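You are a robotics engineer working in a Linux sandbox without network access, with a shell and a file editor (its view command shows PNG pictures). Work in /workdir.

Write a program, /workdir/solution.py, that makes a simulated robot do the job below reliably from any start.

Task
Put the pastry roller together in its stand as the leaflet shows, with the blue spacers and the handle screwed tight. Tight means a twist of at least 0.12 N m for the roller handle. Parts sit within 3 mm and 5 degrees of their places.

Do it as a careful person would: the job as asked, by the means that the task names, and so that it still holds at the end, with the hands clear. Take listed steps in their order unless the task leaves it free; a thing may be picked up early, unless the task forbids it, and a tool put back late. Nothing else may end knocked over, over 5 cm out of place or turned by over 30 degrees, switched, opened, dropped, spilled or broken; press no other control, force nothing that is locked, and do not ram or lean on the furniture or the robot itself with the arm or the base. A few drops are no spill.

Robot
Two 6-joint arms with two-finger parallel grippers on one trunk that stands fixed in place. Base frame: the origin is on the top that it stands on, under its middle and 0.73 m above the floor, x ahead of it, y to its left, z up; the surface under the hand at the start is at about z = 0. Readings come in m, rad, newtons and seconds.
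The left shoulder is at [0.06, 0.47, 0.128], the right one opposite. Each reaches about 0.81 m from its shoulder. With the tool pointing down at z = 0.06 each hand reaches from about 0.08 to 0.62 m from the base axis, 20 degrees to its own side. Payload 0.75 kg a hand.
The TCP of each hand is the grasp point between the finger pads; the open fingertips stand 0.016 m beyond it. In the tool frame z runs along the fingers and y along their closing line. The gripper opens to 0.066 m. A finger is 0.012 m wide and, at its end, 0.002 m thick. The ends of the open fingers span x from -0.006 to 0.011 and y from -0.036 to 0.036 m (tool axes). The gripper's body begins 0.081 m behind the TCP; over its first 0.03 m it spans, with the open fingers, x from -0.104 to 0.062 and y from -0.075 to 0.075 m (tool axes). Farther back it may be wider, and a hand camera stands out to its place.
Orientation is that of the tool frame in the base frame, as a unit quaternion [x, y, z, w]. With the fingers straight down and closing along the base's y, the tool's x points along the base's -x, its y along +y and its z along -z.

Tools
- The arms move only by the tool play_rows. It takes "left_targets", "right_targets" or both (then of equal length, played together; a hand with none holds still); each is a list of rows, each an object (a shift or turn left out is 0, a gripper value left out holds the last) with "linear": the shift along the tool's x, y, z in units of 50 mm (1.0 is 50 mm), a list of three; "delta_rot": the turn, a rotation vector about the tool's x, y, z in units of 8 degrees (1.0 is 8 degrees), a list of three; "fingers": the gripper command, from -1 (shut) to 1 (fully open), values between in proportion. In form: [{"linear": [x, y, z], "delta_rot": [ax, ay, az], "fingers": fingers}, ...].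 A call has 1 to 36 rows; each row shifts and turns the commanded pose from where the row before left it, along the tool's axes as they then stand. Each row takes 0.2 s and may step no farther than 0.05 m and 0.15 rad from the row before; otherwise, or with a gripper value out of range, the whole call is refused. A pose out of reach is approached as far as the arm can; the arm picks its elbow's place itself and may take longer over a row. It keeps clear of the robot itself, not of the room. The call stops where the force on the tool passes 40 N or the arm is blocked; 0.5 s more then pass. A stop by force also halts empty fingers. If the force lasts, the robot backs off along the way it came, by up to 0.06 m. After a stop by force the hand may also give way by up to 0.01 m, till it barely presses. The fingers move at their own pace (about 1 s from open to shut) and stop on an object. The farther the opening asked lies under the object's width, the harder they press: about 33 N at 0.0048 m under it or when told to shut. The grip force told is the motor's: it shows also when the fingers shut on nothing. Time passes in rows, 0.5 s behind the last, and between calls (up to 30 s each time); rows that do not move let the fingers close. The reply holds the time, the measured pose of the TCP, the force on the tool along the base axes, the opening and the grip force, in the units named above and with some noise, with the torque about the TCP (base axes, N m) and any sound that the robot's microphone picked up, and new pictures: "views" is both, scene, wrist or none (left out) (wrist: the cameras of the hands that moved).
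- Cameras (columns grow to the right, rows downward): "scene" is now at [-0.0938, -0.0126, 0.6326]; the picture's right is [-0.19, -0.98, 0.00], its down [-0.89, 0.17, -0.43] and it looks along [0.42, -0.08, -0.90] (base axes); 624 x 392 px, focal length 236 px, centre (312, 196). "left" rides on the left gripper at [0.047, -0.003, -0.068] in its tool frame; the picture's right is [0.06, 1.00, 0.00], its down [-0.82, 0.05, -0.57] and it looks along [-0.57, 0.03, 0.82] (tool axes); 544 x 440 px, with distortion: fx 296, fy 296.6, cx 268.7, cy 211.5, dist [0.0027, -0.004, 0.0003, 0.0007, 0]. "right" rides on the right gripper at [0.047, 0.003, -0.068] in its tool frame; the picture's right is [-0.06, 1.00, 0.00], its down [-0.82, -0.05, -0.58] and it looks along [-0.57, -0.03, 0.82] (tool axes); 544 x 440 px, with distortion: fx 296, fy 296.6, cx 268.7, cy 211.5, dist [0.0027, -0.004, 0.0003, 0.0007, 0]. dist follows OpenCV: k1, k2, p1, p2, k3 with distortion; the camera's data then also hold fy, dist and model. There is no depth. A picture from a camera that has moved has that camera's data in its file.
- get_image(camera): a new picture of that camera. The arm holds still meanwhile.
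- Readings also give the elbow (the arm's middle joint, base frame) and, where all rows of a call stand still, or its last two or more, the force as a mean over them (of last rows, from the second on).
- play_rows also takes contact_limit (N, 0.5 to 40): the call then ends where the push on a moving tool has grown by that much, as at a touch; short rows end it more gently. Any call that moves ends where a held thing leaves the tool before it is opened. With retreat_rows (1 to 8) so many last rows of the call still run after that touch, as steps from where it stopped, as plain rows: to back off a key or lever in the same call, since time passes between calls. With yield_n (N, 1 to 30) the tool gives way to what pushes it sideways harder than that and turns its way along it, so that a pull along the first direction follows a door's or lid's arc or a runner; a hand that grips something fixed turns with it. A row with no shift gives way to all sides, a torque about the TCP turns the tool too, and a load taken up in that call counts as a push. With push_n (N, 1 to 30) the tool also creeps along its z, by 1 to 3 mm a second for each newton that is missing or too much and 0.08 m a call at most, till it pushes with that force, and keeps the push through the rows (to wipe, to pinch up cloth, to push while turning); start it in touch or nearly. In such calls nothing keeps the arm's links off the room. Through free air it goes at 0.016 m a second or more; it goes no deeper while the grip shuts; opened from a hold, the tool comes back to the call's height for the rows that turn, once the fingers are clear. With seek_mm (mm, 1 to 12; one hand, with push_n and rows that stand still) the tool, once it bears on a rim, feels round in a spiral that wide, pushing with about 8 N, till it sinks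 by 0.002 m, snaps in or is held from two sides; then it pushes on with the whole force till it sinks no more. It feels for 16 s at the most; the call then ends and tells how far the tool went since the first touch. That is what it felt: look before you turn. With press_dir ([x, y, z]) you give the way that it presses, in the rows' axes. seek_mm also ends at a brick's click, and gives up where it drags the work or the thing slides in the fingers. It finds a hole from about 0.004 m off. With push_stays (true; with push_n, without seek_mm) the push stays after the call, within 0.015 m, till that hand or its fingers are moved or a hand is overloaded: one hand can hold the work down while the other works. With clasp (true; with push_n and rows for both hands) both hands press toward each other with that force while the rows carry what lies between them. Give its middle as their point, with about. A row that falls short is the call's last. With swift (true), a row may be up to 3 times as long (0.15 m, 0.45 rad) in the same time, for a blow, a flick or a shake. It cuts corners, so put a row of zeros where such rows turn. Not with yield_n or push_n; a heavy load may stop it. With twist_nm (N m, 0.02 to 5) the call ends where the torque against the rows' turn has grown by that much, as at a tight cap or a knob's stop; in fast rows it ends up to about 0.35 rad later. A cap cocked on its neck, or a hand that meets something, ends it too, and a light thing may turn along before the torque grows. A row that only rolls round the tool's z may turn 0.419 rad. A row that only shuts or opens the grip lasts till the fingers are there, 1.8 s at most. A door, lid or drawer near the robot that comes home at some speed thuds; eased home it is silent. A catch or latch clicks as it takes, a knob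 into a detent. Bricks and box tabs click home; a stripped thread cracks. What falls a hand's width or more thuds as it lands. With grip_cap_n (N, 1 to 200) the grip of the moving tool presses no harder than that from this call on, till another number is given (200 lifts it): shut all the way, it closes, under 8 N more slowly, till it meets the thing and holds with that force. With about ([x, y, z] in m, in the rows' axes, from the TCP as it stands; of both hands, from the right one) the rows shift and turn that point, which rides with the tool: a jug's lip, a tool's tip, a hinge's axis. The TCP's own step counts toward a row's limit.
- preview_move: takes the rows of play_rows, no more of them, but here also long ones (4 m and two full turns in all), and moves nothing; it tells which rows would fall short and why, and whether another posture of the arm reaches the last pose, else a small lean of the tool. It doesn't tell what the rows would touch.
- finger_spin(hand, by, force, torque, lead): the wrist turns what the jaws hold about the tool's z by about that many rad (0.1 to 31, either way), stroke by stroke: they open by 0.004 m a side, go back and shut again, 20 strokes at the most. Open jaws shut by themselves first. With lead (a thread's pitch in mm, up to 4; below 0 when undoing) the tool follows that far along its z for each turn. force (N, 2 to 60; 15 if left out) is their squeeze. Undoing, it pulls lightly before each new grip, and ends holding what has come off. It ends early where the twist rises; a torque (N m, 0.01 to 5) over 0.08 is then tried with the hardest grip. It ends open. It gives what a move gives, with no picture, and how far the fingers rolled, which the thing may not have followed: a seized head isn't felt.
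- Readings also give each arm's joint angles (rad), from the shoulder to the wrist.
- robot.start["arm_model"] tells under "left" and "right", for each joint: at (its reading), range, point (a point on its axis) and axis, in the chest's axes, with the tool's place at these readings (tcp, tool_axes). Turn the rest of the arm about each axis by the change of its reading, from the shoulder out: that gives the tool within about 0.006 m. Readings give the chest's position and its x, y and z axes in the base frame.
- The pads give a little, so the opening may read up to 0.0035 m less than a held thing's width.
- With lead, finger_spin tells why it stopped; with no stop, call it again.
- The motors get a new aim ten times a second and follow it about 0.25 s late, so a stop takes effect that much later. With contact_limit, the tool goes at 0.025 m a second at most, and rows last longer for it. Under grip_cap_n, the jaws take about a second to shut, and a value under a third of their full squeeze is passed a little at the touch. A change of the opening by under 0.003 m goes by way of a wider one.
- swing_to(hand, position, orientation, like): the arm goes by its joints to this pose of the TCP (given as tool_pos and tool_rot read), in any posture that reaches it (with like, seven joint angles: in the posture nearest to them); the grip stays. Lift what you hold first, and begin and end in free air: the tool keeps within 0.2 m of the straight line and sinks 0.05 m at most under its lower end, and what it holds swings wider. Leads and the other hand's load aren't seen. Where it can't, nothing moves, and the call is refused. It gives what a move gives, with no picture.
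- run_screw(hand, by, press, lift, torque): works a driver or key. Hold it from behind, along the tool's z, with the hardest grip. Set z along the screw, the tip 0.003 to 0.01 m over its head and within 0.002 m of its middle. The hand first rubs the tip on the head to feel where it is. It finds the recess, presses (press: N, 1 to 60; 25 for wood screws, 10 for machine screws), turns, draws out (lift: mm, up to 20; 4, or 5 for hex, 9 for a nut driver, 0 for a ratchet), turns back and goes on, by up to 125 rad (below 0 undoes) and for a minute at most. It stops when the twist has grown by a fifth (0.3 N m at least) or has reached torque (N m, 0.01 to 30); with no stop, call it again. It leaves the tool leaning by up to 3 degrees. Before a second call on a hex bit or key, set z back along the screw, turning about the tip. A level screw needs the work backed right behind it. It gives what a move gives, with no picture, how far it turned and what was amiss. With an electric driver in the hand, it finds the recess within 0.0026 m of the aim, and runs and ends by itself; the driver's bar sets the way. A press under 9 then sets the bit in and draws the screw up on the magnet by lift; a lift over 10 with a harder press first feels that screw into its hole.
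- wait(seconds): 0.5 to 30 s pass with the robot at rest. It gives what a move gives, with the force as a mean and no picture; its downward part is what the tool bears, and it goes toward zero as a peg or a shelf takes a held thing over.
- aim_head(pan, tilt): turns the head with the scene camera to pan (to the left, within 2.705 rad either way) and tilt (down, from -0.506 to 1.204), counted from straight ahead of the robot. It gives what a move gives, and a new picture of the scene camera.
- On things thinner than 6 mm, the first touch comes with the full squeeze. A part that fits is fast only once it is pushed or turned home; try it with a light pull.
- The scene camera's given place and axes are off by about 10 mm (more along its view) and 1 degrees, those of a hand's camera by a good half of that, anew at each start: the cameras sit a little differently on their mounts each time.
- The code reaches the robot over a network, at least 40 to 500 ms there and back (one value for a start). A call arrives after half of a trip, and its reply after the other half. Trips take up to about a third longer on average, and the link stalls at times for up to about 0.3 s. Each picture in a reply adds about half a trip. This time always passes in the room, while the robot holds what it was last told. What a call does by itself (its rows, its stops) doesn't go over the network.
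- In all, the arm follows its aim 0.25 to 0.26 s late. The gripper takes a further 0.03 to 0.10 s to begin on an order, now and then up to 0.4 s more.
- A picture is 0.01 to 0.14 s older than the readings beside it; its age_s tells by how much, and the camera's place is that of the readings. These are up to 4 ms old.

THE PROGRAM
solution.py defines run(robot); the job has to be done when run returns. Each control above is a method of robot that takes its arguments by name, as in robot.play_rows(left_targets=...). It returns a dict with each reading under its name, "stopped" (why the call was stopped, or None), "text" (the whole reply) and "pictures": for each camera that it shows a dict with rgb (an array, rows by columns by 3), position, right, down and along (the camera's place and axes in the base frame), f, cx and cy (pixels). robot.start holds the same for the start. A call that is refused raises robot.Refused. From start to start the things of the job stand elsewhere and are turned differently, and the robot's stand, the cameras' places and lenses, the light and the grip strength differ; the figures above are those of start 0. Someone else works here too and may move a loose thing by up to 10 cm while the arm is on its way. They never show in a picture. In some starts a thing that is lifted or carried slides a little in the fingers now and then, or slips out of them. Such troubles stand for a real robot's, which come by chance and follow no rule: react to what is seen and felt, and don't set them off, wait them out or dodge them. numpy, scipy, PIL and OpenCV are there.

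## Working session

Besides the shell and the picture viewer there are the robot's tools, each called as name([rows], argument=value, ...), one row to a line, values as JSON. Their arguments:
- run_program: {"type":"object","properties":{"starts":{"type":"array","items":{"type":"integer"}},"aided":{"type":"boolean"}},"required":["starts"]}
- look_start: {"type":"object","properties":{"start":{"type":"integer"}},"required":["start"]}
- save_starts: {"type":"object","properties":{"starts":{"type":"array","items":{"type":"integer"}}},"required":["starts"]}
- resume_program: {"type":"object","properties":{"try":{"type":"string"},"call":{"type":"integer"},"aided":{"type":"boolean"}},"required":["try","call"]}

Start 0 reads:
t: 0.0
left_tool_pos: [0.3504, 0.229, 0.2277]
left_tool_rot: [0.001, 1.0, 0.003, -0.004]
left_contact_force: [-0.7, -0.3, 0.6]
left_torque: [0.02, 0.02, -0.01]
left_finger_gap: 0.0662
left_grip_force: 0.0
left_joint angles: [0.693, 0.066, 0.0, 1.491, 0.0, 1.595, 0.691]
left_elbow: [0.1214, 0.4182, 0.4231]
right_tool_pos: [0.2862, -0.0477, 0.253]
right_tool_rot: [0.0, 1.0, -0.007, -0.003]
right_contact_force: [0.2, -0.8, -0.4]
right_torque: [0.05, 0.01, 0.01]
right_finger_gap: 0.0658
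right_grip_force: 0.1
right_joint angles: [1.079, 0.499, 0.0, 0.766, 0.0, 1.89, 1.077]
right_elbow: [0.1532, -0.2957, 0.3623]
chest position: [-0.0002, 0.0001, 0.1279]
chest axes: [[1.0, -0.0002, 0.0], [0.0002, 1.0, 0.0], [0.0, 0.0, 1.0]]
head pan, tilt: [-0.188, 1.131]
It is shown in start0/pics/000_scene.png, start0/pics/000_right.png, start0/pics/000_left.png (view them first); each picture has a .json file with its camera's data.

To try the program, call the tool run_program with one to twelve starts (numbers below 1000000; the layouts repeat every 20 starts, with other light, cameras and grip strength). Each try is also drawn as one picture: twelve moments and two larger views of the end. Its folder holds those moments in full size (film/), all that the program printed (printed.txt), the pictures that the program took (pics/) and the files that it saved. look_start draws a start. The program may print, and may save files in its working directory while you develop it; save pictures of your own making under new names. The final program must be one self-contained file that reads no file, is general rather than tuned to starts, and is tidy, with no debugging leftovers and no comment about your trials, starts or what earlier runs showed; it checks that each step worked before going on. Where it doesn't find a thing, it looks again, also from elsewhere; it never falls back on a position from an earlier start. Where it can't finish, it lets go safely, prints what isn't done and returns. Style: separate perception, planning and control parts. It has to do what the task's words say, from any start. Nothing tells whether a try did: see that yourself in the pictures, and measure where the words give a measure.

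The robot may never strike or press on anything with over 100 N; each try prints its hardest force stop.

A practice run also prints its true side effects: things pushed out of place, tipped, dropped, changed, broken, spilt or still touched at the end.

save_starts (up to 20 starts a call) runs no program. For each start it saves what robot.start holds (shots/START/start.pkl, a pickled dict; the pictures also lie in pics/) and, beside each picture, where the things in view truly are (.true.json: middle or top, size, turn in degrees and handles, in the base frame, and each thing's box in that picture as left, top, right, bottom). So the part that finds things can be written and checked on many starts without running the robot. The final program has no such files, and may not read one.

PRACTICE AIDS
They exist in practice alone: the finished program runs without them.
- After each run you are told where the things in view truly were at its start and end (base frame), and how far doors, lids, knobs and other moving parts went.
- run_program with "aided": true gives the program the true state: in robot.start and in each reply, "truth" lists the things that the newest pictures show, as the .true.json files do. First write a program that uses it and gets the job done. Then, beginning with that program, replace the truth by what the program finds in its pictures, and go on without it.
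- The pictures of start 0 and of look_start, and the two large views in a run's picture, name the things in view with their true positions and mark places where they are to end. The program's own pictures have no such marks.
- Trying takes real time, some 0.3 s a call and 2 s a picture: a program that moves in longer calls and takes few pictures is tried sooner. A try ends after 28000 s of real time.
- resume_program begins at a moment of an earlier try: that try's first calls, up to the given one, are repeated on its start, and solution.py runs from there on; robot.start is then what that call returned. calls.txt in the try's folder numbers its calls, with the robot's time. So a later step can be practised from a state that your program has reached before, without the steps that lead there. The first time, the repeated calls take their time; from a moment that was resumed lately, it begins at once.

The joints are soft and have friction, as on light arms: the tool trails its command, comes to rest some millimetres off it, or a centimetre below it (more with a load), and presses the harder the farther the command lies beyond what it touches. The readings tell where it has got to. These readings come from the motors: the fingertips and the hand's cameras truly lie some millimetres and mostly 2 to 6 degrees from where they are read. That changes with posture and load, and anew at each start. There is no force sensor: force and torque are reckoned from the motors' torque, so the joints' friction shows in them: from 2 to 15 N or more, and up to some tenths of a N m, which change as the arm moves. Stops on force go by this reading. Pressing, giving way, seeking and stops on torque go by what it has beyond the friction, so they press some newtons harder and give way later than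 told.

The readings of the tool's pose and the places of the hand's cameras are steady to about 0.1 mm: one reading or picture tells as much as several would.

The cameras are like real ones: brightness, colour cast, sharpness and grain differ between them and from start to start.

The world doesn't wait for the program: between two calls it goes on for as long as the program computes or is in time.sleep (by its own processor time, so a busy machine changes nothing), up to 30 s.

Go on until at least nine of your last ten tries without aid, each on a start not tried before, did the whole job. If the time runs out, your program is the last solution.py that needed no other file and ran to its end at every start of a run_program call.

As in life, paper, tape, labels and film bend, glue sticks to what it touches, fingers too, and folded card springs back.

```bash
cd /workdir; ls -laR . | head -50; cat start0/pics/*.json; nproc; free -g; python3 -V; pip list 2>/dev/null
```

```text
.:
total 16
drwxr-xr-x  4 agent agent 4096 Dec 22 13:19 .
drwxr-xr-x 22 root  root  4096 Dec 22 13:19 ..
drwxr-xr-x  2 agent agent 4096 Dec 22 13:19 pics
drwxr-xr-x  3 agent agent 4096 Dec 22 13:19 start0

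./pics:
total 8
drwxr-xr-x 2 agent agent 4096 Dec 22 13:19 .
drwxr-xr-x 4 agent agent 4096 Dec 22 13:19 ..

./start0:
total 12
drwxr-xr-x 3 agent agent 4096 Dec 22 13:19 .
drwxr-xr-x 4 agent agent 4096 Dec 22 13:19 ..
drwxr-xr-x 2 agent agent 4096 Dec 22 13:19 pics

./start0/pics:
total 932
drwxr-xr-x 2 agent agent   4096 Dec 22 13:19 .
drwxr-xr-x 3 agent agent   4096 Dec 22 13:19 ..
-rw-r--r-- 1 agent agent    271 Jan  1  1970 000_left.json
-rw-r--r-- 1 agent agent 283203 Jan  1  1970 000_left.png
-rw-r--r-- 1 agent agent    276 Jan  1  1970 000_right.json
-rw-r--r-- 1 agent agent 286141 Jan  1  1970 000_right.png
-rw-r--r-- 1 agent agent    201 Jan  1  1970 000_scene.json
-rw-r--r-- 1 agent agent 359846 Jan  1  1970 000_scene.png
{"position": [0.3042, 0.2264, 0.2965], "right": [-0.0592, 0.9982, 0.0075], "down": [0.8204, 0.0444, 0.57], "along": [0.5687, 0.04, -0.8216], "f": 296.0, "cx": 268.7, "cy": 211.5, "fy": 296.6, "dist": [0.0027, -0.004, 0.0003, 0.0007, 0], "model": "radial", "age_s": 0.095}{"position": [0.2402, -0.0447, 0.3215], "right": [0.0579, 0.9983, -0.0134], "down": [0.8199, -0.0398, 0.571], "along": [0.5695, -0.0441, -0.8208], "f": 296.0, "cx": 268.7, "cy": 211.5, "fy": 296.6, "dist": [0.0027, -0.004, 0.0003, 0.0007, 0], "model": "radial", "age_s": 0.08}{"position": [-0.0938, -0.0126, 0.6326], "right": [-0.1884, -0.9821, 0.0], "down": [-0.8887, 0.1705, -0.4256], "along": [0.4179, -0.0802, -0.9049], "f": 236.1, "cx": 312.0, "cy": 196.0, "age_s": 0.102}2
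               total        used        free      shared  buff/cache   available
Mem:               3           0           3           0           0           3
Swap:              0           0           0
Python 3.13.15
```

View /workdir/start0/pics/000_scene.png

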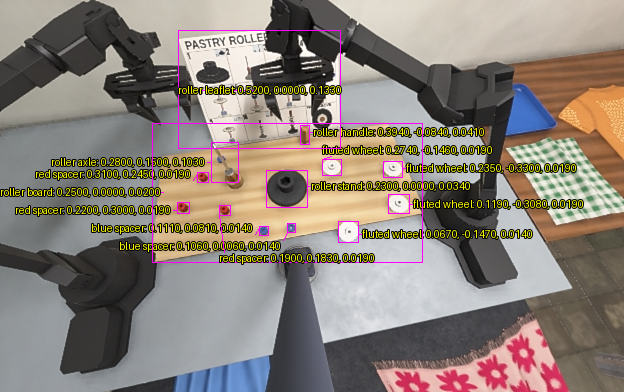

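View /workdir/start0/pics/000_right.png

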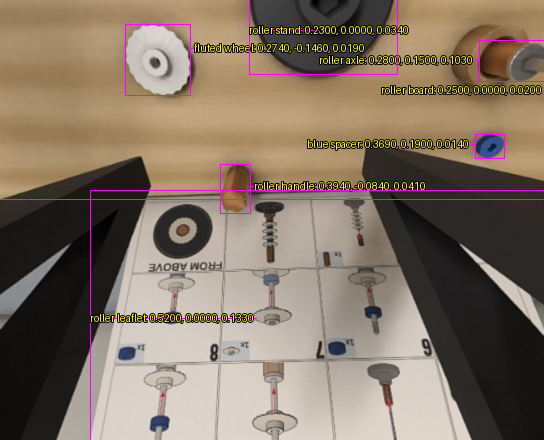

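View /workdir/start0/pics/000_left.png

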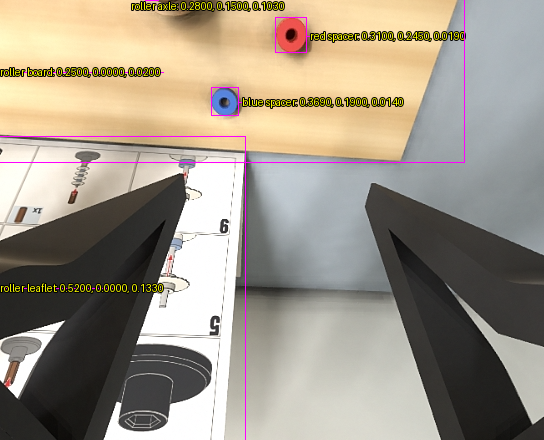

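save_starts(starts=[0,1,2,3,4,5,6,7,8,9,10,11,12,13,14,15,16,17,18,19])

```text
shots/0: start.pkl, pics/000_scene.true.json, pics/000_right.true.json, pics/000_left.true.json
shots/1: start.pkl, pics/000_scene.true.json, pics/000_right.true.json, pics/000_left.true.json
shots/2: start.pkl, pics/000_scene.true.json, pics/000_right.true.json, pics/000_left.true.json
shots/3: start.pkl, pics/000_scene.true.json, pics/000_right.true.json, pics/000_left.true.json
shots/4: start.pkl, pics/000_scene.true.json, pics/000_right.true.json, pics/000_left.true.json
shots/5: start.pkl, pics/000_scene.true.json, pics/000_right.true.json, pics/000_left.true.json
shots/6: start.pkl, pics/000_scene.true.json, pics/000_right.true.json, pics/000_left.true.json
shots/7: start.pkl, pics/000_scene.true.json, pics/000_right.true.json, pics/000_left.true.json
shots/8: start.pkl, pics/000_scene.true.json, pics/000_right.true.json, pics/000_left.true.json
shots/9: start.pkl, pics/000_scene.true.json, pics/000_right.true.json, pics/000_left.true.json
shots/10: start.pkl, pics/000_scene.true.json, pics/000_right.true.json, pics/000_left.true.json
shots/11: start.pkl, pics/000_scene.true.json, pics/000_right.true.json, pics/000_left.true.json
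shots/12: start.pkl, pics/000_scene.true.json, pics/000_right.true.json, pics/000_left.true.json
shots/13: start.pkl, pics/000_scene.true.json, pics/000_right.true.json, pics/000_left.true.json
shots/14: start.pkl, pics/000_scene.true.json, pics/000_right.true.json, pics/000_left.true.json
shots/15: start.pkl, pics/000_scene.true.json, pics/000_right.true.json, pics/000_left.true.json
shots/16: start.pkl, pics/000_scene.true.json, pics/000_right.true.json, pics/000_left.true.json
shots/17: start.pkl, pics/000_scene.true.json, pics/000_right.true.json, pics/000_left.true.json
shots/18: start.pkl, pics/000_scene.true.json, pics/000_right.true.json, pics/000_left.true.json
shots/19: start.pkl, pics/000_scene.true.json, pics/000_right.true.json, pics/000_left.true.json
```

```bash
cd /workdir; ls -R shots | head -30; ls pics | head; cat shots/0/pics/*scene*.true.json; python3 -c "
import numpy, scipy, cv2, PIL; print(numpy.__version__, scipy.__version__, cv2.__version__)"; python3 -c "import mujoco"; python3 -c "import matplotlib"; python3 -c "import torch"; which gcc g++
```

```text
shots:
0
1
10
11
12
13
14
15
16
17
18
19
2
3
4
5
6
7
8
9

shots/0:
pics
start.pkl

shots/0/pics:
000_left.json
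000_left.png
000_left.true.json
{"time_s": 0.0, "things": [{"name": "roller axle", "centre": [0.28, 0.15, 0.103], "size": [0.026, 0.028, 0.189], "yaw": -70.0, "tilt": 0, "foot_top_z": [0.009, 0.198], "box": [211, 142, 238, 182]}, {"name": "fluted wheel", "centre": [0.274, -0.146, 0.019], "size": [0.057, 0.057, 0.02], "yaw": -49.0, "tilt": 0, "foot_top_z": [0.009, 0.029], "box": [322, 159, 341, 175]}, {"name": "blue spacer", "centre": [0.369, 0.19, 0.014], "size": [0.024, 0.023, 0.01], "yaw": -117.0, "tilt": 0, "foot_top_z": [0.009, 0.019]}, {"name": "fluted wheel", "centre": [0.119, -0.308, 0.019], "size": [0.057, 0.057, 0.02], "yaw": -165.0, "tilt": 0, "foot_top_z": [0.009, 0.029], "box": [388, 194, 409, 213]}, {"name": "blue spacer", "centre": [0.111, 0.081, 0.014], "size": [0.024, 0.023, 0.01], "yaw": -42.0, "tilt": 0, "foot_top_z": [0.009, 0.019], "box": [259, 226, 268, 235]}, {"name": "fluted wheel", "centre": [0.067, -0.147, 0.014], "size": [0.057, 0.057, 0.02], "yaw": -113.0, "tilt": 27, "foot_top_z": [-0.013, 0.041], "box": [338, 221, 358, 242]}, {"name": "blue spacer", "centre": [0.106, 0.006, 0.014], "size": [0.024, 0.023, 0.01], "yaw": 45.0, "tilt": 0, "foot_top_z": [0.009, 0.019], "box": [287, 223, 295, 232]}, {"name": "fluted wheel", "centre": [0.235, -0.33, 0.019], "size": [0.057, 0.057, 0.02], "yaw": -48.0, "tilt": 0, "foot_top_z": [0.009, 0.029], "box": [383, 161, 402, 177]}, {"name": "roller handle", "centre": [0.394, -0.084, 0.041], "size": [0.026, 0.028, 0.064], "yaw": -85.0, "tilt": 0, "foot_top_z": [0.009, 0.073], "box": [300, 125, 309, 144]}, {"name": "red spacer", "centre": [0.31, 0.245, 0.019], "size": [0.024, 0.023, 0.02], "yaw": -90.0, "tilt": 0, "foot_top_z": [0.009, 0.029], "box": [197, 172, 208, 182]}, {"name": "roller stand", "centre": [0.23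, 0.0, 0.034], "size": [0.12, 0.12, 0.05], "yaw": -90.0, "tilt": 0, "foot_top_z": [0.009, 0.059], "box": [266, 170, 307, 207]}, {"name": "red spacer", "centre": [0.22, 0.3, 0.019], "size": [0.024, 0.023, 0.02], "yaw": -90.0, "tilt": 0, "foot_top_z": [0.009, 0.029], "box": [177, 202, 189, 213]}, {"name": "roller board", "centre": [0.25, 0.0, 0.02], "size": [0.76, 0.34, 0.039], "yaw": -90.0, "tilt": 0, "foot_top_z": [0.0, 0.039], "box": [152, 123, 422, 262]}, {"name": "red spacer", "centre": [0.19, 0.183, 0.019], "size": [0.024, 0.023, 0.02], "yaw": -90.0, "tilt": 0, "foot_top_z": [0.009, 0.029], "box": [219, 205, 230, 215]}, {"name": "roller leaflet", "centre": [0.52, 0.0, 0.133], "size": [0.42, 0.193, 0.265], "yaw": -90.0, "tilt": 0, "foot_top_z": [0.0, 0.265], "box": [178, 30, 340, 148]}]}2.3.5 1.16.1 4.12.0Traceback (most recent call last):
  File "<string>", line 1, in <module>
    import matplotlib
ModuleNotFoundError: No module named 'matplotlib'
Traceback (most recent call last):
  File "<string>", line 1, in <module>
    import torch
ModuleNotFoundError: No module named 'torch'
which: no gcc in (/usr/local/sbin:/usr/local/bin:/usr/sbin:/usr/bin:/sbin:/bin)
which: no g++ in (/usr/local/sbin:/usr/local/bin:/usr/sbin:/usr/bin:/sbin:/bin)
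```

```bash
cd /workdir; python3 -c "import mujoco; print(mujoco.__version__)"; python3 - <<'E'
import pickle, json, numpy as np
s=pickle.load(open('shots/0/start.pkl','rb'))
for k,v in s.items():
    if k=='pictures':
        for c,p in v.items(): print(c,{a:(b if a!='rgb' else b.shape) for a,b in p.items()})
    else: print(k,v)
for i in range(20):
    d={}
    for c in ['scene','left','right']:
        for t in json.load(open(f'shots/{i}/pics/000_{c}.true.json'))['things']:
            d[(t['name'],tuple(t['centre']))]=t
    print('---',i)
    for k in sorted(d):
        t=d[k]
        if i<4 or 'spacer' not in k[0]: print(t['name'],t['centre'],t['size'],t['yaw'],t['tilt'],{a:b for a,b in t.items() if a not in('name','centre','size','yaw','tilt','box','foot_top_z')})
E
```

```text
3.10.0
stopped None
text t: 0.0
left_tool_pos: [0.3504, 0.229, 0.2277]
left_tool_rot: [0.001, 1.0, 0.003, -0.004]
left_contact_force: [-0.7, -0.3, 0.6]
left_torque: [0.02, 0.02, -0.01]
left_finger_gap: 0.0662
left_grip_force: 0.0
left_joint angles: [0.693, 0.066, 0.0, 1.491, 0.0, 1.595, 0.691]
left_elbow: [0.1214, 0.4182, 0.4231]
right_tool_pos: [0.2862, -0.0477, 0.253]
right_tool_rot: [0.0, 1.0, -0.007, -0.003]
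right_contact_force: [0.2, -0.8, -0.4]
right_torque: [0.05, 0.01, 0.01]
right_finger_gap: 0.0658
right_grip_force: 0.1
right_joint angles: [1.079, 0.499, 0.0, 0.766, 0.0, 1.89, 1.077]
right_elbow: [0.1532, -0.2957, 0.3623]
chest position: [-0.0002, 0.0001, 0.1279]
chest axes: [[1.0, -0.0002, 0.0], [0.0002, 1.0, 0.0], [0.0, 0.0, 1.0]]
head pan, tilt: [-0.188, 1.131]
t 0.0
left_tool_pos [0.3504, 0.229, 0.2277]
left_tool_rot [0.001, 1.0, 0.003, -0.004]
left_contact_force [-0.7, -0.3, 0.6]
left_torque [0.02, 0.02, -0.01]
left_finger_gap 0.0662
left_grip_force 0.0
left_joint angles [0.693, 0.066, 0.0, 1.491, 0.0, 1.595, 0.691]
left_elbow [0.1214, 0.4182, 0.4231]
right_tool_pos [0.2862, -0.0477, 0.253]
right_tool_rot [0.0, 1.0, -0.007, -0.003]
right_contact_force [0.2, -0.8, -0.4]
right_torque [0.05, 0.01, 0.01]
right_finger_gap 0.0658
right_grip_force 0.1
right_joint angles [1.079, 0.499, 0.0, 0.766, 0.0, 1.89, 1.077]
right_elbow [0.1532, -0.2957, 0.3623]
chest position [-0.0002, 0.0001, 0.1279]
chest axes [[1.0, -0.0002, 0.0], [0.0002, 1.0, 0.0], [0.0, 0.0, 1.0]]
head pan, tilt [-0.188, 1.131]
scene {'position': array([-0.0938, -0.0126,  0.6326]), 'right': array([-0.1884, -0.9821,  0.    ]), 'down': array([-0.8887,  0.1705, -0.4256]), 'along': array([ 0.4179, -0.0802, -0.9049]), 'f': 236.1, 'cx': 312.0, 'cy': 196.0, 'age_s': 0.102, 'rgb': (392, 624, 3)}
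right {'position': array([ 0.2402, -0.0447,  0.3215]), 'right': array([ 0.0579,  0.9983, -0.0134]), 'down': array([ 0.8199, -0.0398,  0.571 ]), 'along': array([ 0.5695, -0.0441, -0.8208]), 'f': 296.0, 'cx': 268.7, 'cy': 211.5, 'fy': 296.6, 'dist': array([ 0.0027, -0.004 ,  0.0003,  0.0007,  0.    ]), 'model': 'radial', 'age_s': 0.08, 'rgb': (440, 544, 3)}
left {'position': array([0.3042, 0.2264, 0.2965]), 'right': array([-0.0592,  0.9982,  0.0075]), 'down': array([0.8204, 0.0444, 0.57  ]), 'along': array([ 0.5687,  0.04  , -0.8216]), 'f': 296.0, 'cx': 268.7, 'cy': 211.5, 'fy': 296.6, 'dist': array([ 0.0027, -0.004 ,  0.0003,  0.0007,  0.    ]), 'model': 'radial', 'age_s': 0.095, 'rgb': (440, 544, 3)}
arm_model {'left': {'at': [0.6929, 0.06685, 0.0, 1.49051, -0.00035, 1.59506, 0.6908], 'range': [[-3.05433, 3.05433], [-1.81514, 1.22173], [0.0, 0.0], [0.03491, 3.10669], [-3.05433, 3.05433], [-1.8326, 2.19911], [-3.05433, 3.05433]], 'point': [[0.06, 0.47, -0.048], [0.06, 0.47, 0.0], [0.06, 0.47, 0.0], [0.1211, 0.4193, 0.2954], [0.275, 0.2915, 0.2981], [0.3519, 0.2276, 0.2994], [0.3511, 0.2284, 0.1947]], 'axis': [[0.0, 0.0, -1.0], [0.6388, 0.7694, 0.0], [0.0, 0.0, 0.0], [0.6388, 0.7694, 0.0], [-0.7693, 0.6387, -0.0135], [0.6388, 0.7694, 0.0003], [0.0081, -0.0071, 0.9999]], 'slides': [False, False, False, False, False, False, False], 'tcp': [0.3504, 0.2291, 0.0997], 'tool_axes': [[-1.0, 0.0012, 0.0074], [0.0013, 1.0, 0.0071], [-0.0073, 0.0071, -0.9999]]}, 'right': {'at': [1.07896, 0.49969, 0.0, 0.76655, 0.0, 1.89072, 1.07722], 'range': [[-3.05433, 3.05433], [-1.81514, 1.22173], [0.0, 0.0], [0.03491, 3.10669], [-3.05433, 3.05433], [-1.8326, 2.19911], [-3.05433, 3.05433]], 'point': [[0.06, -0.47, -0.048], [0.06, -0.47, 0.0], [0.06, -0.47, 0.0], [0.1526, -0.2972, 0.2348], [0.2427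, -0.1291, 0.2948], [0.2877, -0.045, 0.3248], [0.287, -0.0464, 0.2201]], 'axis': [[0.0, 0.0, 1.0], [-0.8815, 0.4722, 0.0], [0.0, 0.0, 0.0], [-0.8815, 0.4722, 0.0], [0.4505, 0.8409, 0.3], [-0.8815, 0.4722, 0.0001], [-0.0072, -0.0134, -0.9999]], 'slides': [False, False, False, False, False, False, False], 'tcp': [0.2863, -0.0476, 0.1251], 'tool_axes': [[-1.0, -0.0009, 0.0064], [-0.0009, 0.9999, -0.0134], [-0.0064, -0.0134, -0.9999]]}}
--- 0
blue spacer [0.106, 0.006, 0.014] [0.024, 0.023, 0.01] 45.0 0 {}
blue spacer [0.111, 0.081, 0.014] [0.024, 0.023, 0.01] -42.0 0 {}
blue spacer [0.369, 0.19, 0.014] [0.024, 0.023, 0.01] -117.0 0 {}
fluted wheel [0.067, -0.147, 0.014] [0.057, 0.057, 0.02] -113.0 27 {}
fluted wheel [0.119, -0.308, 0.019] [0.057, 0.057, 0.02] -165.0 0 {}
fluted wheel [0.235, -0.33, 0.019] [0.057, 0.057, 0.02] -48.0 0 {}
fluted wheel [0.274, -0.146, 0.019] [0.057, 0.057, 0.02] -49.0 0 {}
red spacer [0.19, 0.183, 0.019] [0.024, 0.023, 0.02] -90.0 0 {}
red spacer [0.22, 0.3, 0.019] [0.024, 0.023, 0.02] -90.0 0 {}
red spacer [0.31, 0.245, 0.019] [0.024, 0.023, 0.02] -90.0 0 {}
roller axle [0.28, 0.15, 0.103] [0.026, 0.028, 0.189] -70.0 0 {}
roller board [0.25, 0.0, 0.02] [0.76, 0.34, 0.039] -90.0 0 {}
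roller handle [0.394, -0.084, 0.041] [0.026, 0.028, 0.064] -85.0 0 {}
roller leaflet [0.52, 0.0, 0.133] [0.42, 0.193, 0.265] -90.0 0 {}
roller stand [0.23, 0.0, 0.034] [0.12, 0.12, 0.05] -90.0 0 {}
--- 1
blue spacer [0.193, 0.099, 0.014] [0.024, 0.023, 0.01] 23.0 0 {}
blue spacer [0.307, -0.113, 0.014] [0.024, 0.023, 0.01] 59.0 0 {}
blue spacer [0.426, 0.19, 0.014] [0.024, 0.023, 0.01] -28.0 0 {}
fluted wheel [0.201, -0.185, 0.019] [0.057, 0.057, 0.02] -5.0 0 {}
fluted wheel [0.313, -0.274, 0.019] [0.057, 0.057, 0.02] 81.0 0 {}
fluted wheel [0.454, -0.034, 0.019] [0.057, 0.057, 0.02] 107.0 0 {}
fluted wheel [0.459, 0.072, 0.019] [0.057, 0.057, 0.02] 42.0 0 {}
red spacer [0.29, 0.183, 0.019] [0.024, 0.023, 0.02] -90.0 0 {}
red spacer [0.32, 0.3, 0.019] [0.024, 0.023, 0.02] -90.0 0 {}
red spacer [0.41, 0.245, 0.019] [0.024, 0.023, 0.02] -90.0 0 {}
roller axle [0.38, 0.15, 0.103] [0.026, 0.028, 0.189] -70.0 0 {}
roller board [0.35, 0.0, 0.02] [0.76, 0.34, 0.039] -90.0 0 {}
roller handle [0.443, -0.143, 0.041] [0.026, 0.028, 0.064] -21.0 0 {}
roller leaflet [0.62, 0.0, 0.133] [0.42, 0.193, 0.265] -90.0 0 {}
roller stand [0.33, 0.0, 0.034] [0.12, 0.12, 0.05] -90.0 0 {}
--- 2
blue spacer [0.141, -0.06, 0.014] [0.024, 0.023, 0.01] -85.0 0 {}
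blue spacer [0.145, 0.001, 0.014] [0.024, 0.023, 0.01] 77.0 0 {}
blue spacer [0.395, 0.12, 0.014] [0.024, 0.023, 0.01] 2.0 0 {}
fluted wheel [0.135, -0.169, 0.019] [0.057, 0.057, 0.02] 62.0 0 {}
fluted wheel [0.216, 0.165, 0.019] [0.057, 0.057, 0.02] 78.0 0 {}
fluted wheel [0.346, -0.264, 0.019] [0.057, 0.057, 0.02] -66.0 0 {}
fluted wheel [0.42, 0.061, 0.019] [0.057, 0.057, 0.02] -75.0 0 {}
red spacer [0.24, 0.233, 0.019] [0.024, 0.023, 0.02] -90.0 0 {}
red spacer [0.27, 0.35, 0.019] [0.024, 0.023, 0.02] -90.0 0 {}
red spacer [0.36, 0.295, 0.019] [0.024, 0.023, 0.02] -90.0 0 {}
roller axle [0.33, 0.2, 0.103] [0.026, 0.028, 0.189] -70.0 0 {}
roller board [0.3, 0.05, 0.02] [0.76, 0.34, 0.039] -90.0 0 {}
roller handle [0.428, -0.248, 0.041] [0.026, 0.028, 0.064] 68.0 0 {}
roller leaflet [0.57, 0.05, 0.133] [0.42, 0.193, 0.265] -90.0 0 {}
roller stand [0.28, 0.05, 0.034] [0.12, 0.12, 0.05] -90.0 0 {}
--- 3
blue spacer [0.187, 0.246, 0.014] [0.024, 0.023, 0.01] -127.0 0 {}
blue spacer [0.239, 0.048, 0.014] [0.024, 0.023, 0.01] -79.0 0 {}
blue spacer [0.415, -0.067, 0.014] [0.024, 0.023, 0.01] 11.0 0 {}
fluted wheel [0.15, -0.33, 0.019] [0.057, 0.057, 0.02] 87.0 0 {}
fluted wheel [0.261, -0.332, 0.019] [0.057, 0.057, 0.02] -177.0 0 {}
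fluted wheel [0.359, -0.37, 0.019] [0.057, 0.057, 0.02] 55.0 0 {}
fluted wheel [0.428, -0.229, 0.019] [0.057, 0.057, 0.02] 83.0 0 {}
red spacer [0.24, 0.133, 0.019] [0.024, 0.023, 0.02] -90.0 0 {}
red spacer [0.27, 0.25, 0.019] [0.024, 0.023, 0.02] -90.0 0 {}
red spacer [0.36, 0.195, 0.019] [0.024, 0.023, 0.02] -90.0 0 {}
roller axle [0.33, 0.1, 0.103] [0.026, 0.028, 0.189] -70.0 0 {}
roller board [0.3, -0.05, 0.02] [0.76, 0.34, 0.039] -90.0 0 {}
roller handle [0.143, -0.209, 0.041] [0.026, 0.028, 0.064] 71.0 0 {}
roller leaflet [0.57, -0.05, 0.133] [0.42, 0.193, 0.265] -90.0 0 {}
roller stand [0.28, -0.05, 0.034] [0.12, 0.12, 0.05] -90.0 0 {}
--- 4
fluted wheel [0.147, -0.121, 0.019] [0.057, 0.057, 0.02] 130.0 0 {}
fluted wheel [0.335, -0.236, 0.019] [0.057, 0.057, 0.02] -145.0 0 {}
fluted wheel [0.403, 0.016, 0.019] [0.057, 0.057, 0.02] 172.0 0 {}
fluted wheel [0.403, 0.103, 0.019] [0.057, 0.057, 0.02] 15.0 0 {}
roller axle [0.33, 0.2, 0.103] [0.026, 0.028, 0.189] -70.0 0 {}
roller board [0.3, 0.05, 0.02] [0.76, 0.34, 0.039] -90.0 0 {}
roller handle [0.252, -0.225, 0.041] [0.026, 0.028, 0.064] -133.0 0 {}
roller leaflet [0.57, 0.05, 0.133] [0.42, 0.193, 0.265] -90.0 0 {}
roller stand [0.28, 0.05, 0.034] [0.12, 0.12, 0.05] -90.0 0 {}
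--- 5
fluted wheel [0.192, -0.347, 0.019] [0.057, 0.057, 0.02] -46.0 0 {}
fluted wheel [0.435, -0.413, 0.019] [0.057, 0.057, 0.02] -101.0 0 {}
fluted wheel [0.445, -0.034, 0.019] [0.057, 0.057, 0.02] 90.0 0 {}
fluted wheel [0.467, -0.161, 0.019] [0.057, 0.057, 0.02] 103.0 0 {}
roller axle [0.38, 0.05, 0.103] [0.026, 0.028, 0.189] -70.0 0 {}
roller board [0.35, -0.1, 0.02] [0.76, 0.34, 0.039] -90.0 0 {}
roller handle [0.379, -0.225, 0.041] [0.026, 0.028, 0.064] -6.0 0 {}
roller leaflet [0.62, -0.1, 0.133] [0.42, 0.193, 0.265] -90.0 0 {}
roller stand [0.33, -0.1, 0.034] [0.12, 0.12, 0.05] -90.0 0 {}
--- 6
fluted wheel [0.132, -0.196, 0.019] [0.057, 0.057, 0.02] 99.0 0 {}
fluted wheel [0.16, -0.009, 0.019] [0.057, 0.057, 0.02] 41.0 0 {}
fluted wheel [0.244, -0.3, 0.019] [0.057, 0.057, 0.02] 173.0 0 {}
fluted wheel [0.427, -0.177, 0.019] [0.057, 0.057, 0.02] 179.0 0 {}
roller axle [0.33, 0.15, 0.103] [0.026, 0.028, 0.189] -70.0 0 {}
roller board [0.3, 0.0, 0.02] [0.76, 0.34, 0.039] -90.0 0 {}
roller handle [0.426, -0.278, 0.041] [0.026, 0.028, 0.064] 170.0 0 {}
roller leaflet [0.57, 0.0, 0.133] [0.42, 0.193, 0.265] -90.0 0 {}
roller stand [0.28, 0.0, 0.034] [0.12, 0.12, 0.05] -90.0 0 {}
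--- 7
fluted wheel [0.144, -0.322, 0.019] [0.057, 0.057, 0.02] 10.0 0 {}
fluted wheel [0.268, -0.215, 0.019] [0.057, 0.057, 0.02] -100.0 0 {}
fluted wheel [0.369, -0.336, 0.019] [0.057, 0.057, 0.02] 154.0 0 {}
fluted wheel [0.419, -0.015, 0.019] [0.057, 0.057, 0.02] -169.0 0 {}
roller axle [0.33, 0.1, 0.103] [0.026, 0.028, 0.189] -70.0 0 {}
roller board [0.3, -0.05, 0.02] [0.76, 0.34, 0.039] -90.0 0 {}
roller handle [0.332, -0.218, 0.041] [0.026, 0.028, 0.064] -164.0 0 {}
roller leaflet [0.57, -0.05, 0.133] [0.42, 0.193, 0.265] -90.0 0 {}
roller stand [0.28, -0.05, 0.034] [0.12, 0.12, 0.05] -90.0 0 {}
--- 8
fluted wheel [0.131, -0.243, 0.019] [0.057, 0.057, 0.02] -118.0 0 {}
fluted wheel [0.183, -0.142, 0.019] [0.057, 0.057, 0.02] -104.0 0 {}
fluted wheel [0.333, -0.315, 0.019] [0.057, 0.057, 0.02] -27.0 0 {}
fluted wheel [0.4, -0.08, 0.019] [0.057, 0.057, 0.02] -52.0 0 {}
roller axle [0.33, 0.15, 0.103] [0.026, 0.028, 0.189] -70.0 0 {}
roller board [0.3, 0.0, 0.02] [0.76, 0.34, 0.039] -90.0 0 {}
roller handle [0.437, 0.014, 0.041] [0.026, 0.028, 0.064] 133.0 0 {}
roller leaflet [0.57, 0.0, 0.133] [0.42, 0.193, 0.265] -90.0 0 {}
roller stand [0.28, 0.0, 0.034] [0.12, 0.12, 0.05] -90.0 0 {}
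--- 9
blue tray [0.445, -0.78, 0.013] [0.215, 0.215, 0.025] -90.0 0 {}
fluted wheel [0.145, -0.119, 0.019] [0.057, 0.057, 0.02] -61.0 0 {}
fluted wheel [0.163, 0.069, 0.019] [0.057, 0.057, 0.02] 73.0 0 {}
fluted wheel [0.401, 0.07, 0.019] [0.057, 0.057, 0.02] 104.0 0 {}
fluted wheel [0.431, -0.241, 0.019] [0.057, 0.057, 0.02] -23.0 0 {}
roller axle [0.33, 0.2, 0.103] [0.026, 0.028, 0.189] -70.0 0 {}
roller handle [0.327, -0.234, 0.041] [0.026, 0.028, 0.064] 35.0 0 {}
--- 10
blue tray [0.445, -0.78, 0.013] [0.215, 0.215, 0.025] -90.0 0 {}
fluted wheel [0.134, -0.158, 0.019] [0.057, 0.057, 0.02] 45.0 0 {}
fluted wheel [0.248, -0.13, 0.019] [0.057, 0.057, 0.02] 150.0 0 {}
fluted wheel [0.391, -0.059, 0.019] [0.057, 0.057, 0.02] -75.0 0 {}
fluted wheel [0.399, -0.203, 0.019] [0.057, 0.057, 0.02] 112.0 0 {}
roller axle [0.33, 0.2, 0.103] [0.026, 0.028, 0.189] -70.0 0 {}
roller board [0.3, 0.05, 0.02] [0.76, 0.34, 0.039] -90.0 0 {}
roller handle [0.327, -0.272, 0.041] [0.026, 0.028, 0.064] -112.0 0 {}
roller leaflet [0.57, 0.05, 0.133] [0.42, 0.193, 0.265] -90.0 0 {}
roller stand [0.28, 0.05, 0.034] [0.12, 0.12, 0.05] -90.0 0 {}
--- 11
fluted wheel [0.227, -0.383, 0.019] [0.057, 0.057, 0.02] 88.0 0 {}
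fluted wheel [0.32, -0.178, 0.019] [0.057, 0.057, 0.02] 152.0 0 {}
fluted wheel [0.358, -0.331, 0.019] [0.057, 0.057, 0.02] -84.0 0 {}
fluted wheel [0.406, 0.102, 0.019] [0.057, 0.057, 0.02] -94.0 0 {}
roller axle [0.33, 0.1, 0.103] [0.026, 0.028, 0.189] -70.0 0 {}
roller board [0.3, -0.05, 0.02] [0.76, 0.34, 0.039] -90.0 0 {}
roller handle [0.159, -0.196, 0.041] [0.026, 0.028, 0.064] 127.0 0 {}
roller leaflet [0.575, -0.101, 0.133] [0.42, 0.193, 0.265] -90.0 0 {}
roller stand [0.28, -0.05, 0.034] [0.12, 0.12, 0.05] -90.0 0 {}
--- 12
fluted wheel [0.192, -0.215, 0.019] [0.057, 0.057, 0.02] -22.0 0 {}
fluted wheel [0.308, -0.374, 0.019] [0.057, 0.057, 0.02] -78.0 0 {}
fluted wheel [0.395, -0.338, 0.019] [0.057, 0.057, 0.02] -127.0 0 {}
fluted wheel [0.397, -0.13, 0.019] [0.057, 0.057, 0.02] -168.0 0 {}
roller axle [0.33, 0.05, 0.103] [0.026, 0.028, 0.189] -70.0 0 {}
roller board [0.3, -0.1, 0.02] [0.76, 0.34, 0.039] -90.0 0 {}
roller handle [0.259, -0.44, 0.041] [0.026, 0.028, 0.064] 123.0 0 {}
roller leaflet [0.576, -0.105, 0.133] [0.42, 0.193, 0.265] -90.0 0 {}
roller stand [0.28, -0.1, 0.034] [0.12, 0.12, 0.05] -90.0 0 {}
--- 13
fluted wheel [0.282, -0.271, 0.019] [0.057, 0.057, 0.02] -155.0 0 {}
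fluted wheel [0.452, 0.05, 0.019] [0.057, 0.057, 0.02] 9.0 0 {}
fluted wheel [0.467, -0.259, 0.019] [0.057, 0.057, 0.02] 45.0 0 {}
fluted wheel [0.468, -0.151, 0.019] [0.057, 0.057, 0.02] 28.0 0 {}
roller axle [0.38, 0.15, 0.103] [0.026, 0.028, 0.189] -70.0 0 {}
roller board [0.35, 0.0, 0.02] [0.76, 0.34, 0.039] -90.0 0 {}
roller handle [0.379, -0.326, 0.041] [0.026, 0.028, 0.064] -85.0 0 {}
roller leaflet [0.625, 0.019, 0.133] [0.42, 0.193, 0.265] -90.0 0 {}
roller stand [0.33, 0.0, 0.034] [0.12, 0.12, 0.05] -90.0 0 {}
--- 14
fluted wheel [0.127, -0.206, 0.01] [0.057, 0.057, 0.02] 137.0 0 {}
fluted wheel [0.251, -0.424, 0.019] [0.057, 0.057, 0.02] -128.0 0 {}
fluted wheel [0.371, -0.289, 0.019] [0.057, 0.057, 0.02] -29.0 0 {}
fluted wheel [0.374, -0.437, 0.019] [0.057, 0.057, 0.02] 88.0 0 {}
roller axle [0.38, 0.05, 0.103] [0.026, 0.028, 0.189] -70.0 0 {}
roller board [0.35, -0.1, 0.02] [0.76, 0.34, 0.039] -90.0 0 {}
roller handle [0.476, -0.123, 0.041] [0.026, 0.028, 0.064] -2.0 0 {}
roller leaflet [0.62, -0.1, 0.133] [0.42, 0.193, 0.265] -90.0 0 {}
roller stand [0.33, -0.1, 0.034] [0.12, 0.12, 0.05] -90.0 0 {}
--- 15
fluted wheel [0.169, -0.282, 0.019] [0.057, 0.057, 0.02] -55.0 0 {}
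fluted wheel [0.177, -0.134, 0.019] [0.057, 0.057, 0.02] -92.0 0 {}
fluted wheel [0.273, -0.134, 0.019] [0.057, 0.057, 0.02] 165.0 0 {}
fluted wheel [0.413, -0.003, 0.019] [0.057, 0.057, 0.02] 17.0 0 {}
roller axle [0.33, 0.15, 0.103] [0.026, 0.028, 0.189] -70.0 0 {}
roller board [0.3, 0.0, 0.02] [0.76, 0.34, 0.039] -90.0 0 {}
roller handle [0.408, -0.276, 0.041] [0.026, 0.028, 0.064] 73.0 0 {}
roller leaflet [0.57, 0.0, 0.133] [0.42, 0.193, 0.265] -90.0 0 {}
roller stand [0.28, 0.0, 0.034] [0.12, 0.12, 0.05] -90.0 0 {}
--- 16
blue tray [0.495, -0.78, 0.013] [0.215, 0.215, 0.025] -90.0 0 {}
fluted wheel [0.276, -0.283, 0.019] [0.057, 0.057, 0.02] -58.0 0 {}
fluted wheel [0.324, -0.089, 0.019] [0.057, 0.057, 0.02] 162.0 0 {}
fluted wheel [0.366, -0.209, 0.019] [0.057, 0.057, 0.02] 24.0 0 {}
fluted wheel [0.457, 0.049, 0.019] [0.057, 0.057, 0.02] -100.0 0 {}
roller axle [0.38, 0.2, 0.103] [0.026, 0.028, 0.189] -70.0 0 {}
roller board [0.35, 0.05, 0.02] [0.76, 0.34, 0.039] -90.0 0 {}
roller handle [0.415, -0.12, 0.041] [0.026, 0.028, 0.064] -12.0 0 {}
roller stand [0.33, 0.05, 0.034] [0.12, 0.12, 0.05] -90.0 0 {}
--- 17
fluted wheel [0.159, -0.05, 0.019] [0.057, 0.057, 0.02] -25.0 0 {}
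fluted wheel [0.182, -0.371, 0.019] [0.057, 0.057, 0.02] -163.0 0 {}
fluted wheel [0.397, -0.069, 0.019] [0.057, 0.057, 0.02] -120.0 0 {}
fluted wheel [0.446, -0.323, 0.019] [0.057, 0.057, 0.02] -120.0 0 {}
roller axle [0.33, 0.1, 0.103] [0.026, 0.028, 0.189] -70.0 0 {}
roller board [0.3, -0.05, 0.02] [0.76, 0.34, 0.039] -90.0 0 {}
roller handle [0.442, -0.22, 0.041] [0.026, 0.028, 0.064] 175.0 0 {}
roller leaflet [0.57, -0.05, 0.133] [0.42, 0.193, 0.265] -90.0 0 {}
roller stand [0.28, -0.05, 0.034] [0.12, 0.12, 0.05] -90.0 0 {}
--- 18
fluted wheel [0.141, -0.21, 0.019] [0.057, 0.057, 0.02] -143.0 0 {}
fluted wheel [0.225, -0.19, 0.019] [0.057, 0.057, 0.02] -90.0 0 {}
fluted wheel [0.227, -0.357, 0.019] [0.057, 0.057, 0.02] -170.0 0 {}
fluted wheel [0.314, -0.183, 0.019] [0.057, 0.057, 0.02] 9.0 0 {}
roller axle [0.33, 0.1, 0.103] [0.026, 0.028, 0.189] -70.0 0 {}
roller board [0.3, -0.05, 0.02] [0.76, 0.34, 0.039] -90.0 0 {}
roller handle [0.395, -0.2, 0.041] [0.026, 0.028, 0.064] 165.0 0 {}
roller leaflet [0.57, -0.05, 0.133] [0.42, 0.193, 0.265] -90.0 0 {}
roller stand [0.28, -0.05, 0.034] [0.12, 0.12, 0.05] -90.0 0 {}
--- 19
fluted wheel [0.156, -0.095, 0.019] [0.057, 0.057, 0.02] 159.0 0 {}
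fluted wheel [0.191, -0.358, 0.019] [0.057, 0.057, 0.02] 50.0 0 {}
fluted wheel [0.193, -0.212, 0.019] [0.057, 0.057, 0.02] 81.0 0 {}
fluted wheel [0.333, -0.342, 0.019] [0.057, 0.057, 0.02] 13.0 0 {}
roller axle [0.33, 0.1, 0.103] [0.026, 0.028, 0.189] -70.0 0 {}
roller board [0.3, -0.05, 0.02] [0.76, 0.34, 0.039] -90.0 0 {}
roller handle [0.096, -0.199, 0.013] [0.026, 0.028, 0.064] -4.0 91 {}
roller leaflet [0.574, -0.049, 0.133] [0.42, 0.193, 0.265] -91.0 0 {}
roller stand [0.28, -0.05, 0.034] [0.12, 0.12, 0.05] -90.0 0 {}
```

```bash
cd /workdir; mkdir -p v; python3 - <<'E'
import cv2, numpy as np
for k,ids in enumerate([[1,5,9,11,14,19]]):
    ims=[cv2.imread(f'shots/{i}/pics/000_scene.png') for i in ids]
    print([im.shape for im in ims])
    cv2.imwrite(f'v/m{k}.png',np.vstack([np.hstack(ims[j:j+2]) for j in (0,2,4)]))
E
```

```text
[(392, 624, 3), (392, 624, 3), (392, 624, 3), (392, 624, 3), (392, 624, 3), (392, 624, 3)]
```

View /workdir/v/m0.png

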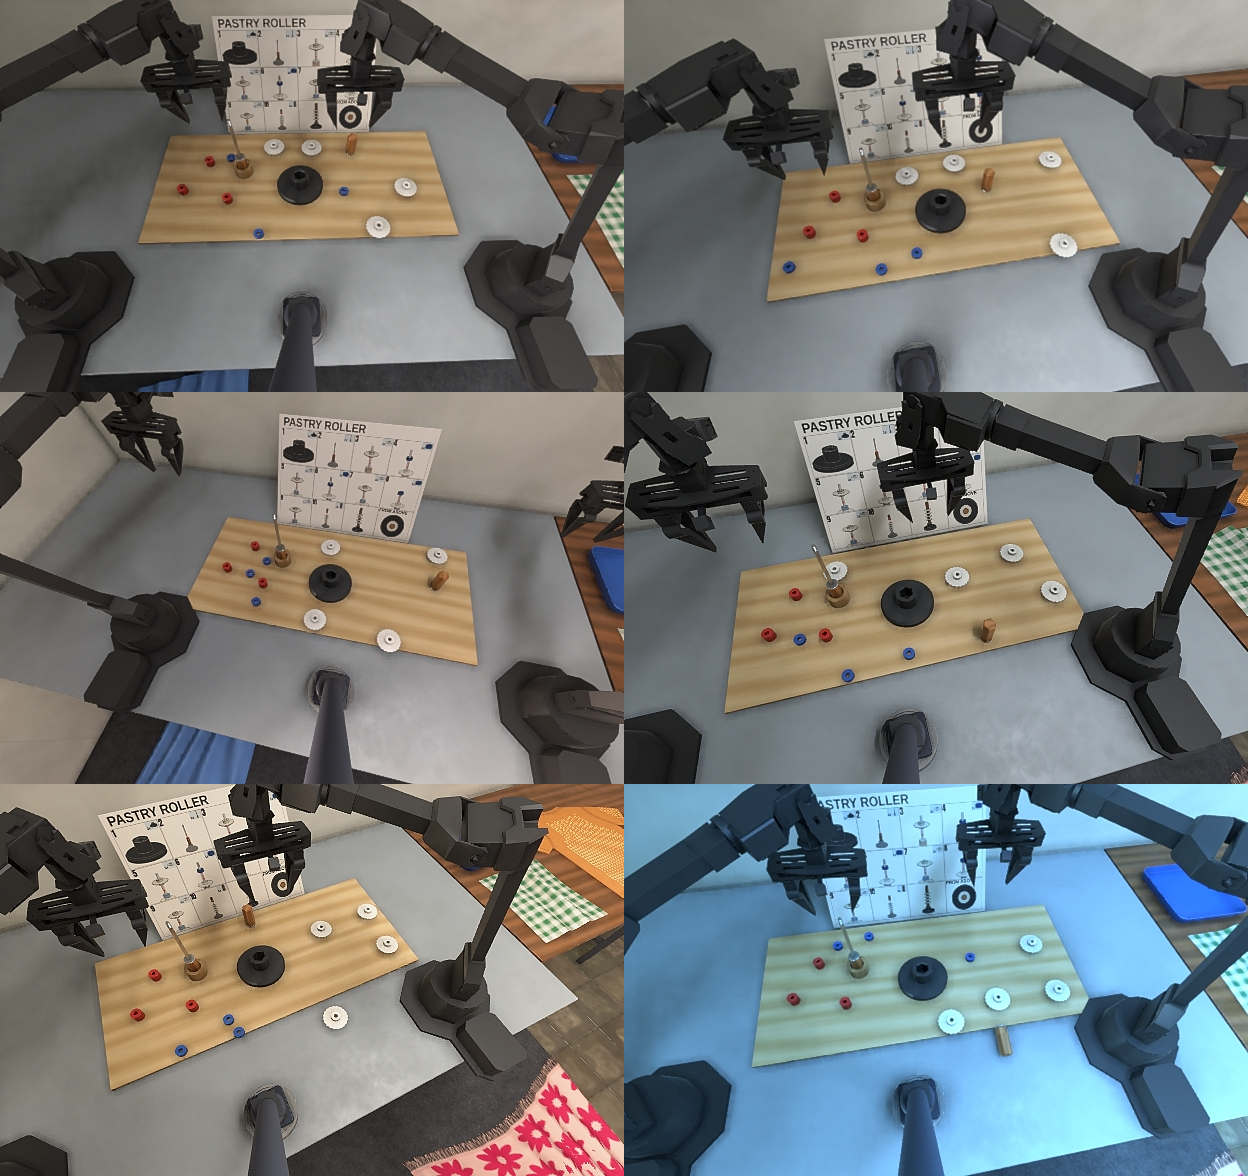

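```bash
cd /workdir; cat > base.py <<'E'
import numpy as np, cv2, pickle
from scipy.spatial.transform import Rotation as Rot
np.set_printoptions(precision=4, suppress=True, linewidth=200)
DOWN=np.diag([-1.,1.,-1.])
def rz(a): return Rot.from_euler('z',a,degrees=True).as_matrix()
def ry(a): return Rot.from_euler('y',a,degrees=True).as_matrix()
def rx(a): return Rot.from_euler('x',a,degrees=True).as_matrix()
class Bot:
    def __init__(s,robot):
        s.r=robot; s.last=robot.start
    def pose(s,h):
        return np.array(s.last[h+'_tool_pos']), Rot.from_quat(s.last[h+'_tool_rot']).as_matrix()
    def rows(s,h,p1,R1,step=0.03,ang=0.12,fingers=None,frm=None):
        p0,R0=frm or s.pose(h)
        rv=Rot.from_matrix(R0.T@R1).as_rotvec()
        n=max(1,int(np.ceil(max(np.linalg.norm(p1-p0)/step,np.linalg.norm(rv)/ang))))
        out=[];R=R0
        for i in range(n):
            d=dict(linear=list(R.T@(p1-p0)/n/0.05),delta_rot=list(rv/n/np.radians(8)))
            if fingers is not None: d['fingers']=fingers
            out.append(d);R=R@Rot.from_rotvec(rv/n).as_matrix()
        return out
    def go(s,h,p,R,step=0.03,fingers=None,**kw):
        p=np.array(p,float)
        rows=s.rows(h,p,R,step,fingers=fingers)
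        for i in range(0,len(rows),36):
            s.last=s.r.play_rows(**{h+'_targets':rows[i:i+36]},**kw)
        q,Q=s.pose(h)
        print('go',h,p,'err',(q-p)*1000,np.degrees(Rot.from_matrix(Q@R.T).as_rotvec()),s.last['stopped'],'F',s.last[h+'_contact_force'],'J',s.last[h+'_joint angles'],'t',s.last['t'])
    def pic(s,c):
        o=s.r.get_image(camera=c); return o
E
cat base.py > solution.py; cat >> solution.py <<'E'
def run(robot):
    b=Bot(robot)
    print(robot.start.get('truth'))
    # leaflet from the right hand
    for y in (-0.1,0.0,0.08):
        b.go('right',[0.36,y,0.26],ry(-15)@DOWN)
        o=b.pic('right')
    print(o['text']); print(o.keys())
    b.go('right',[0.3,-0.2,0.26],DOWN)
    print(b.last['text'])
    for i in range(3):
        b.last=robot.play_rows(right_targets=[{}]); print(b.last['right_tool_pos'],b.last['t'])
    b.go('right',[0.22,-0.146,0.10],DOWN); b.pic('right')
    b.go('right',[0.26,-0.146,0.06],DOWN); b.pic('right')
    b.go('right',[0.26,-0.146,0.14],DOWN)
    b.go('right',[0.36,-0.084,0.11],DOWN); b.pic('right')
    b.go('right',[0.21,0,0.10],DOWN); b.pic('right')
    b.go('right',[0.21,0,0.11],ry(30)@DOWN); b.pic('right')
    b.go('right',[0.25,-0.25,0.2],DOWN)
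    b.go('left',[0.25,0.2,0.26],DOWN)
    b.go('left',[0.25,0.15,0.24],DOWN); b.pic('left')
    b.go('left',[0.15,0.15,0.24],DOWN); b.pic('left')
    b.go('left',[0.15,0.15,0.12],DOWN); b.pic('left')
    b.go('left',[0.15,0.15,0.07],DOWN); b.pic('left')
    b.pic('scene')
E
```

```text
(no output)
```

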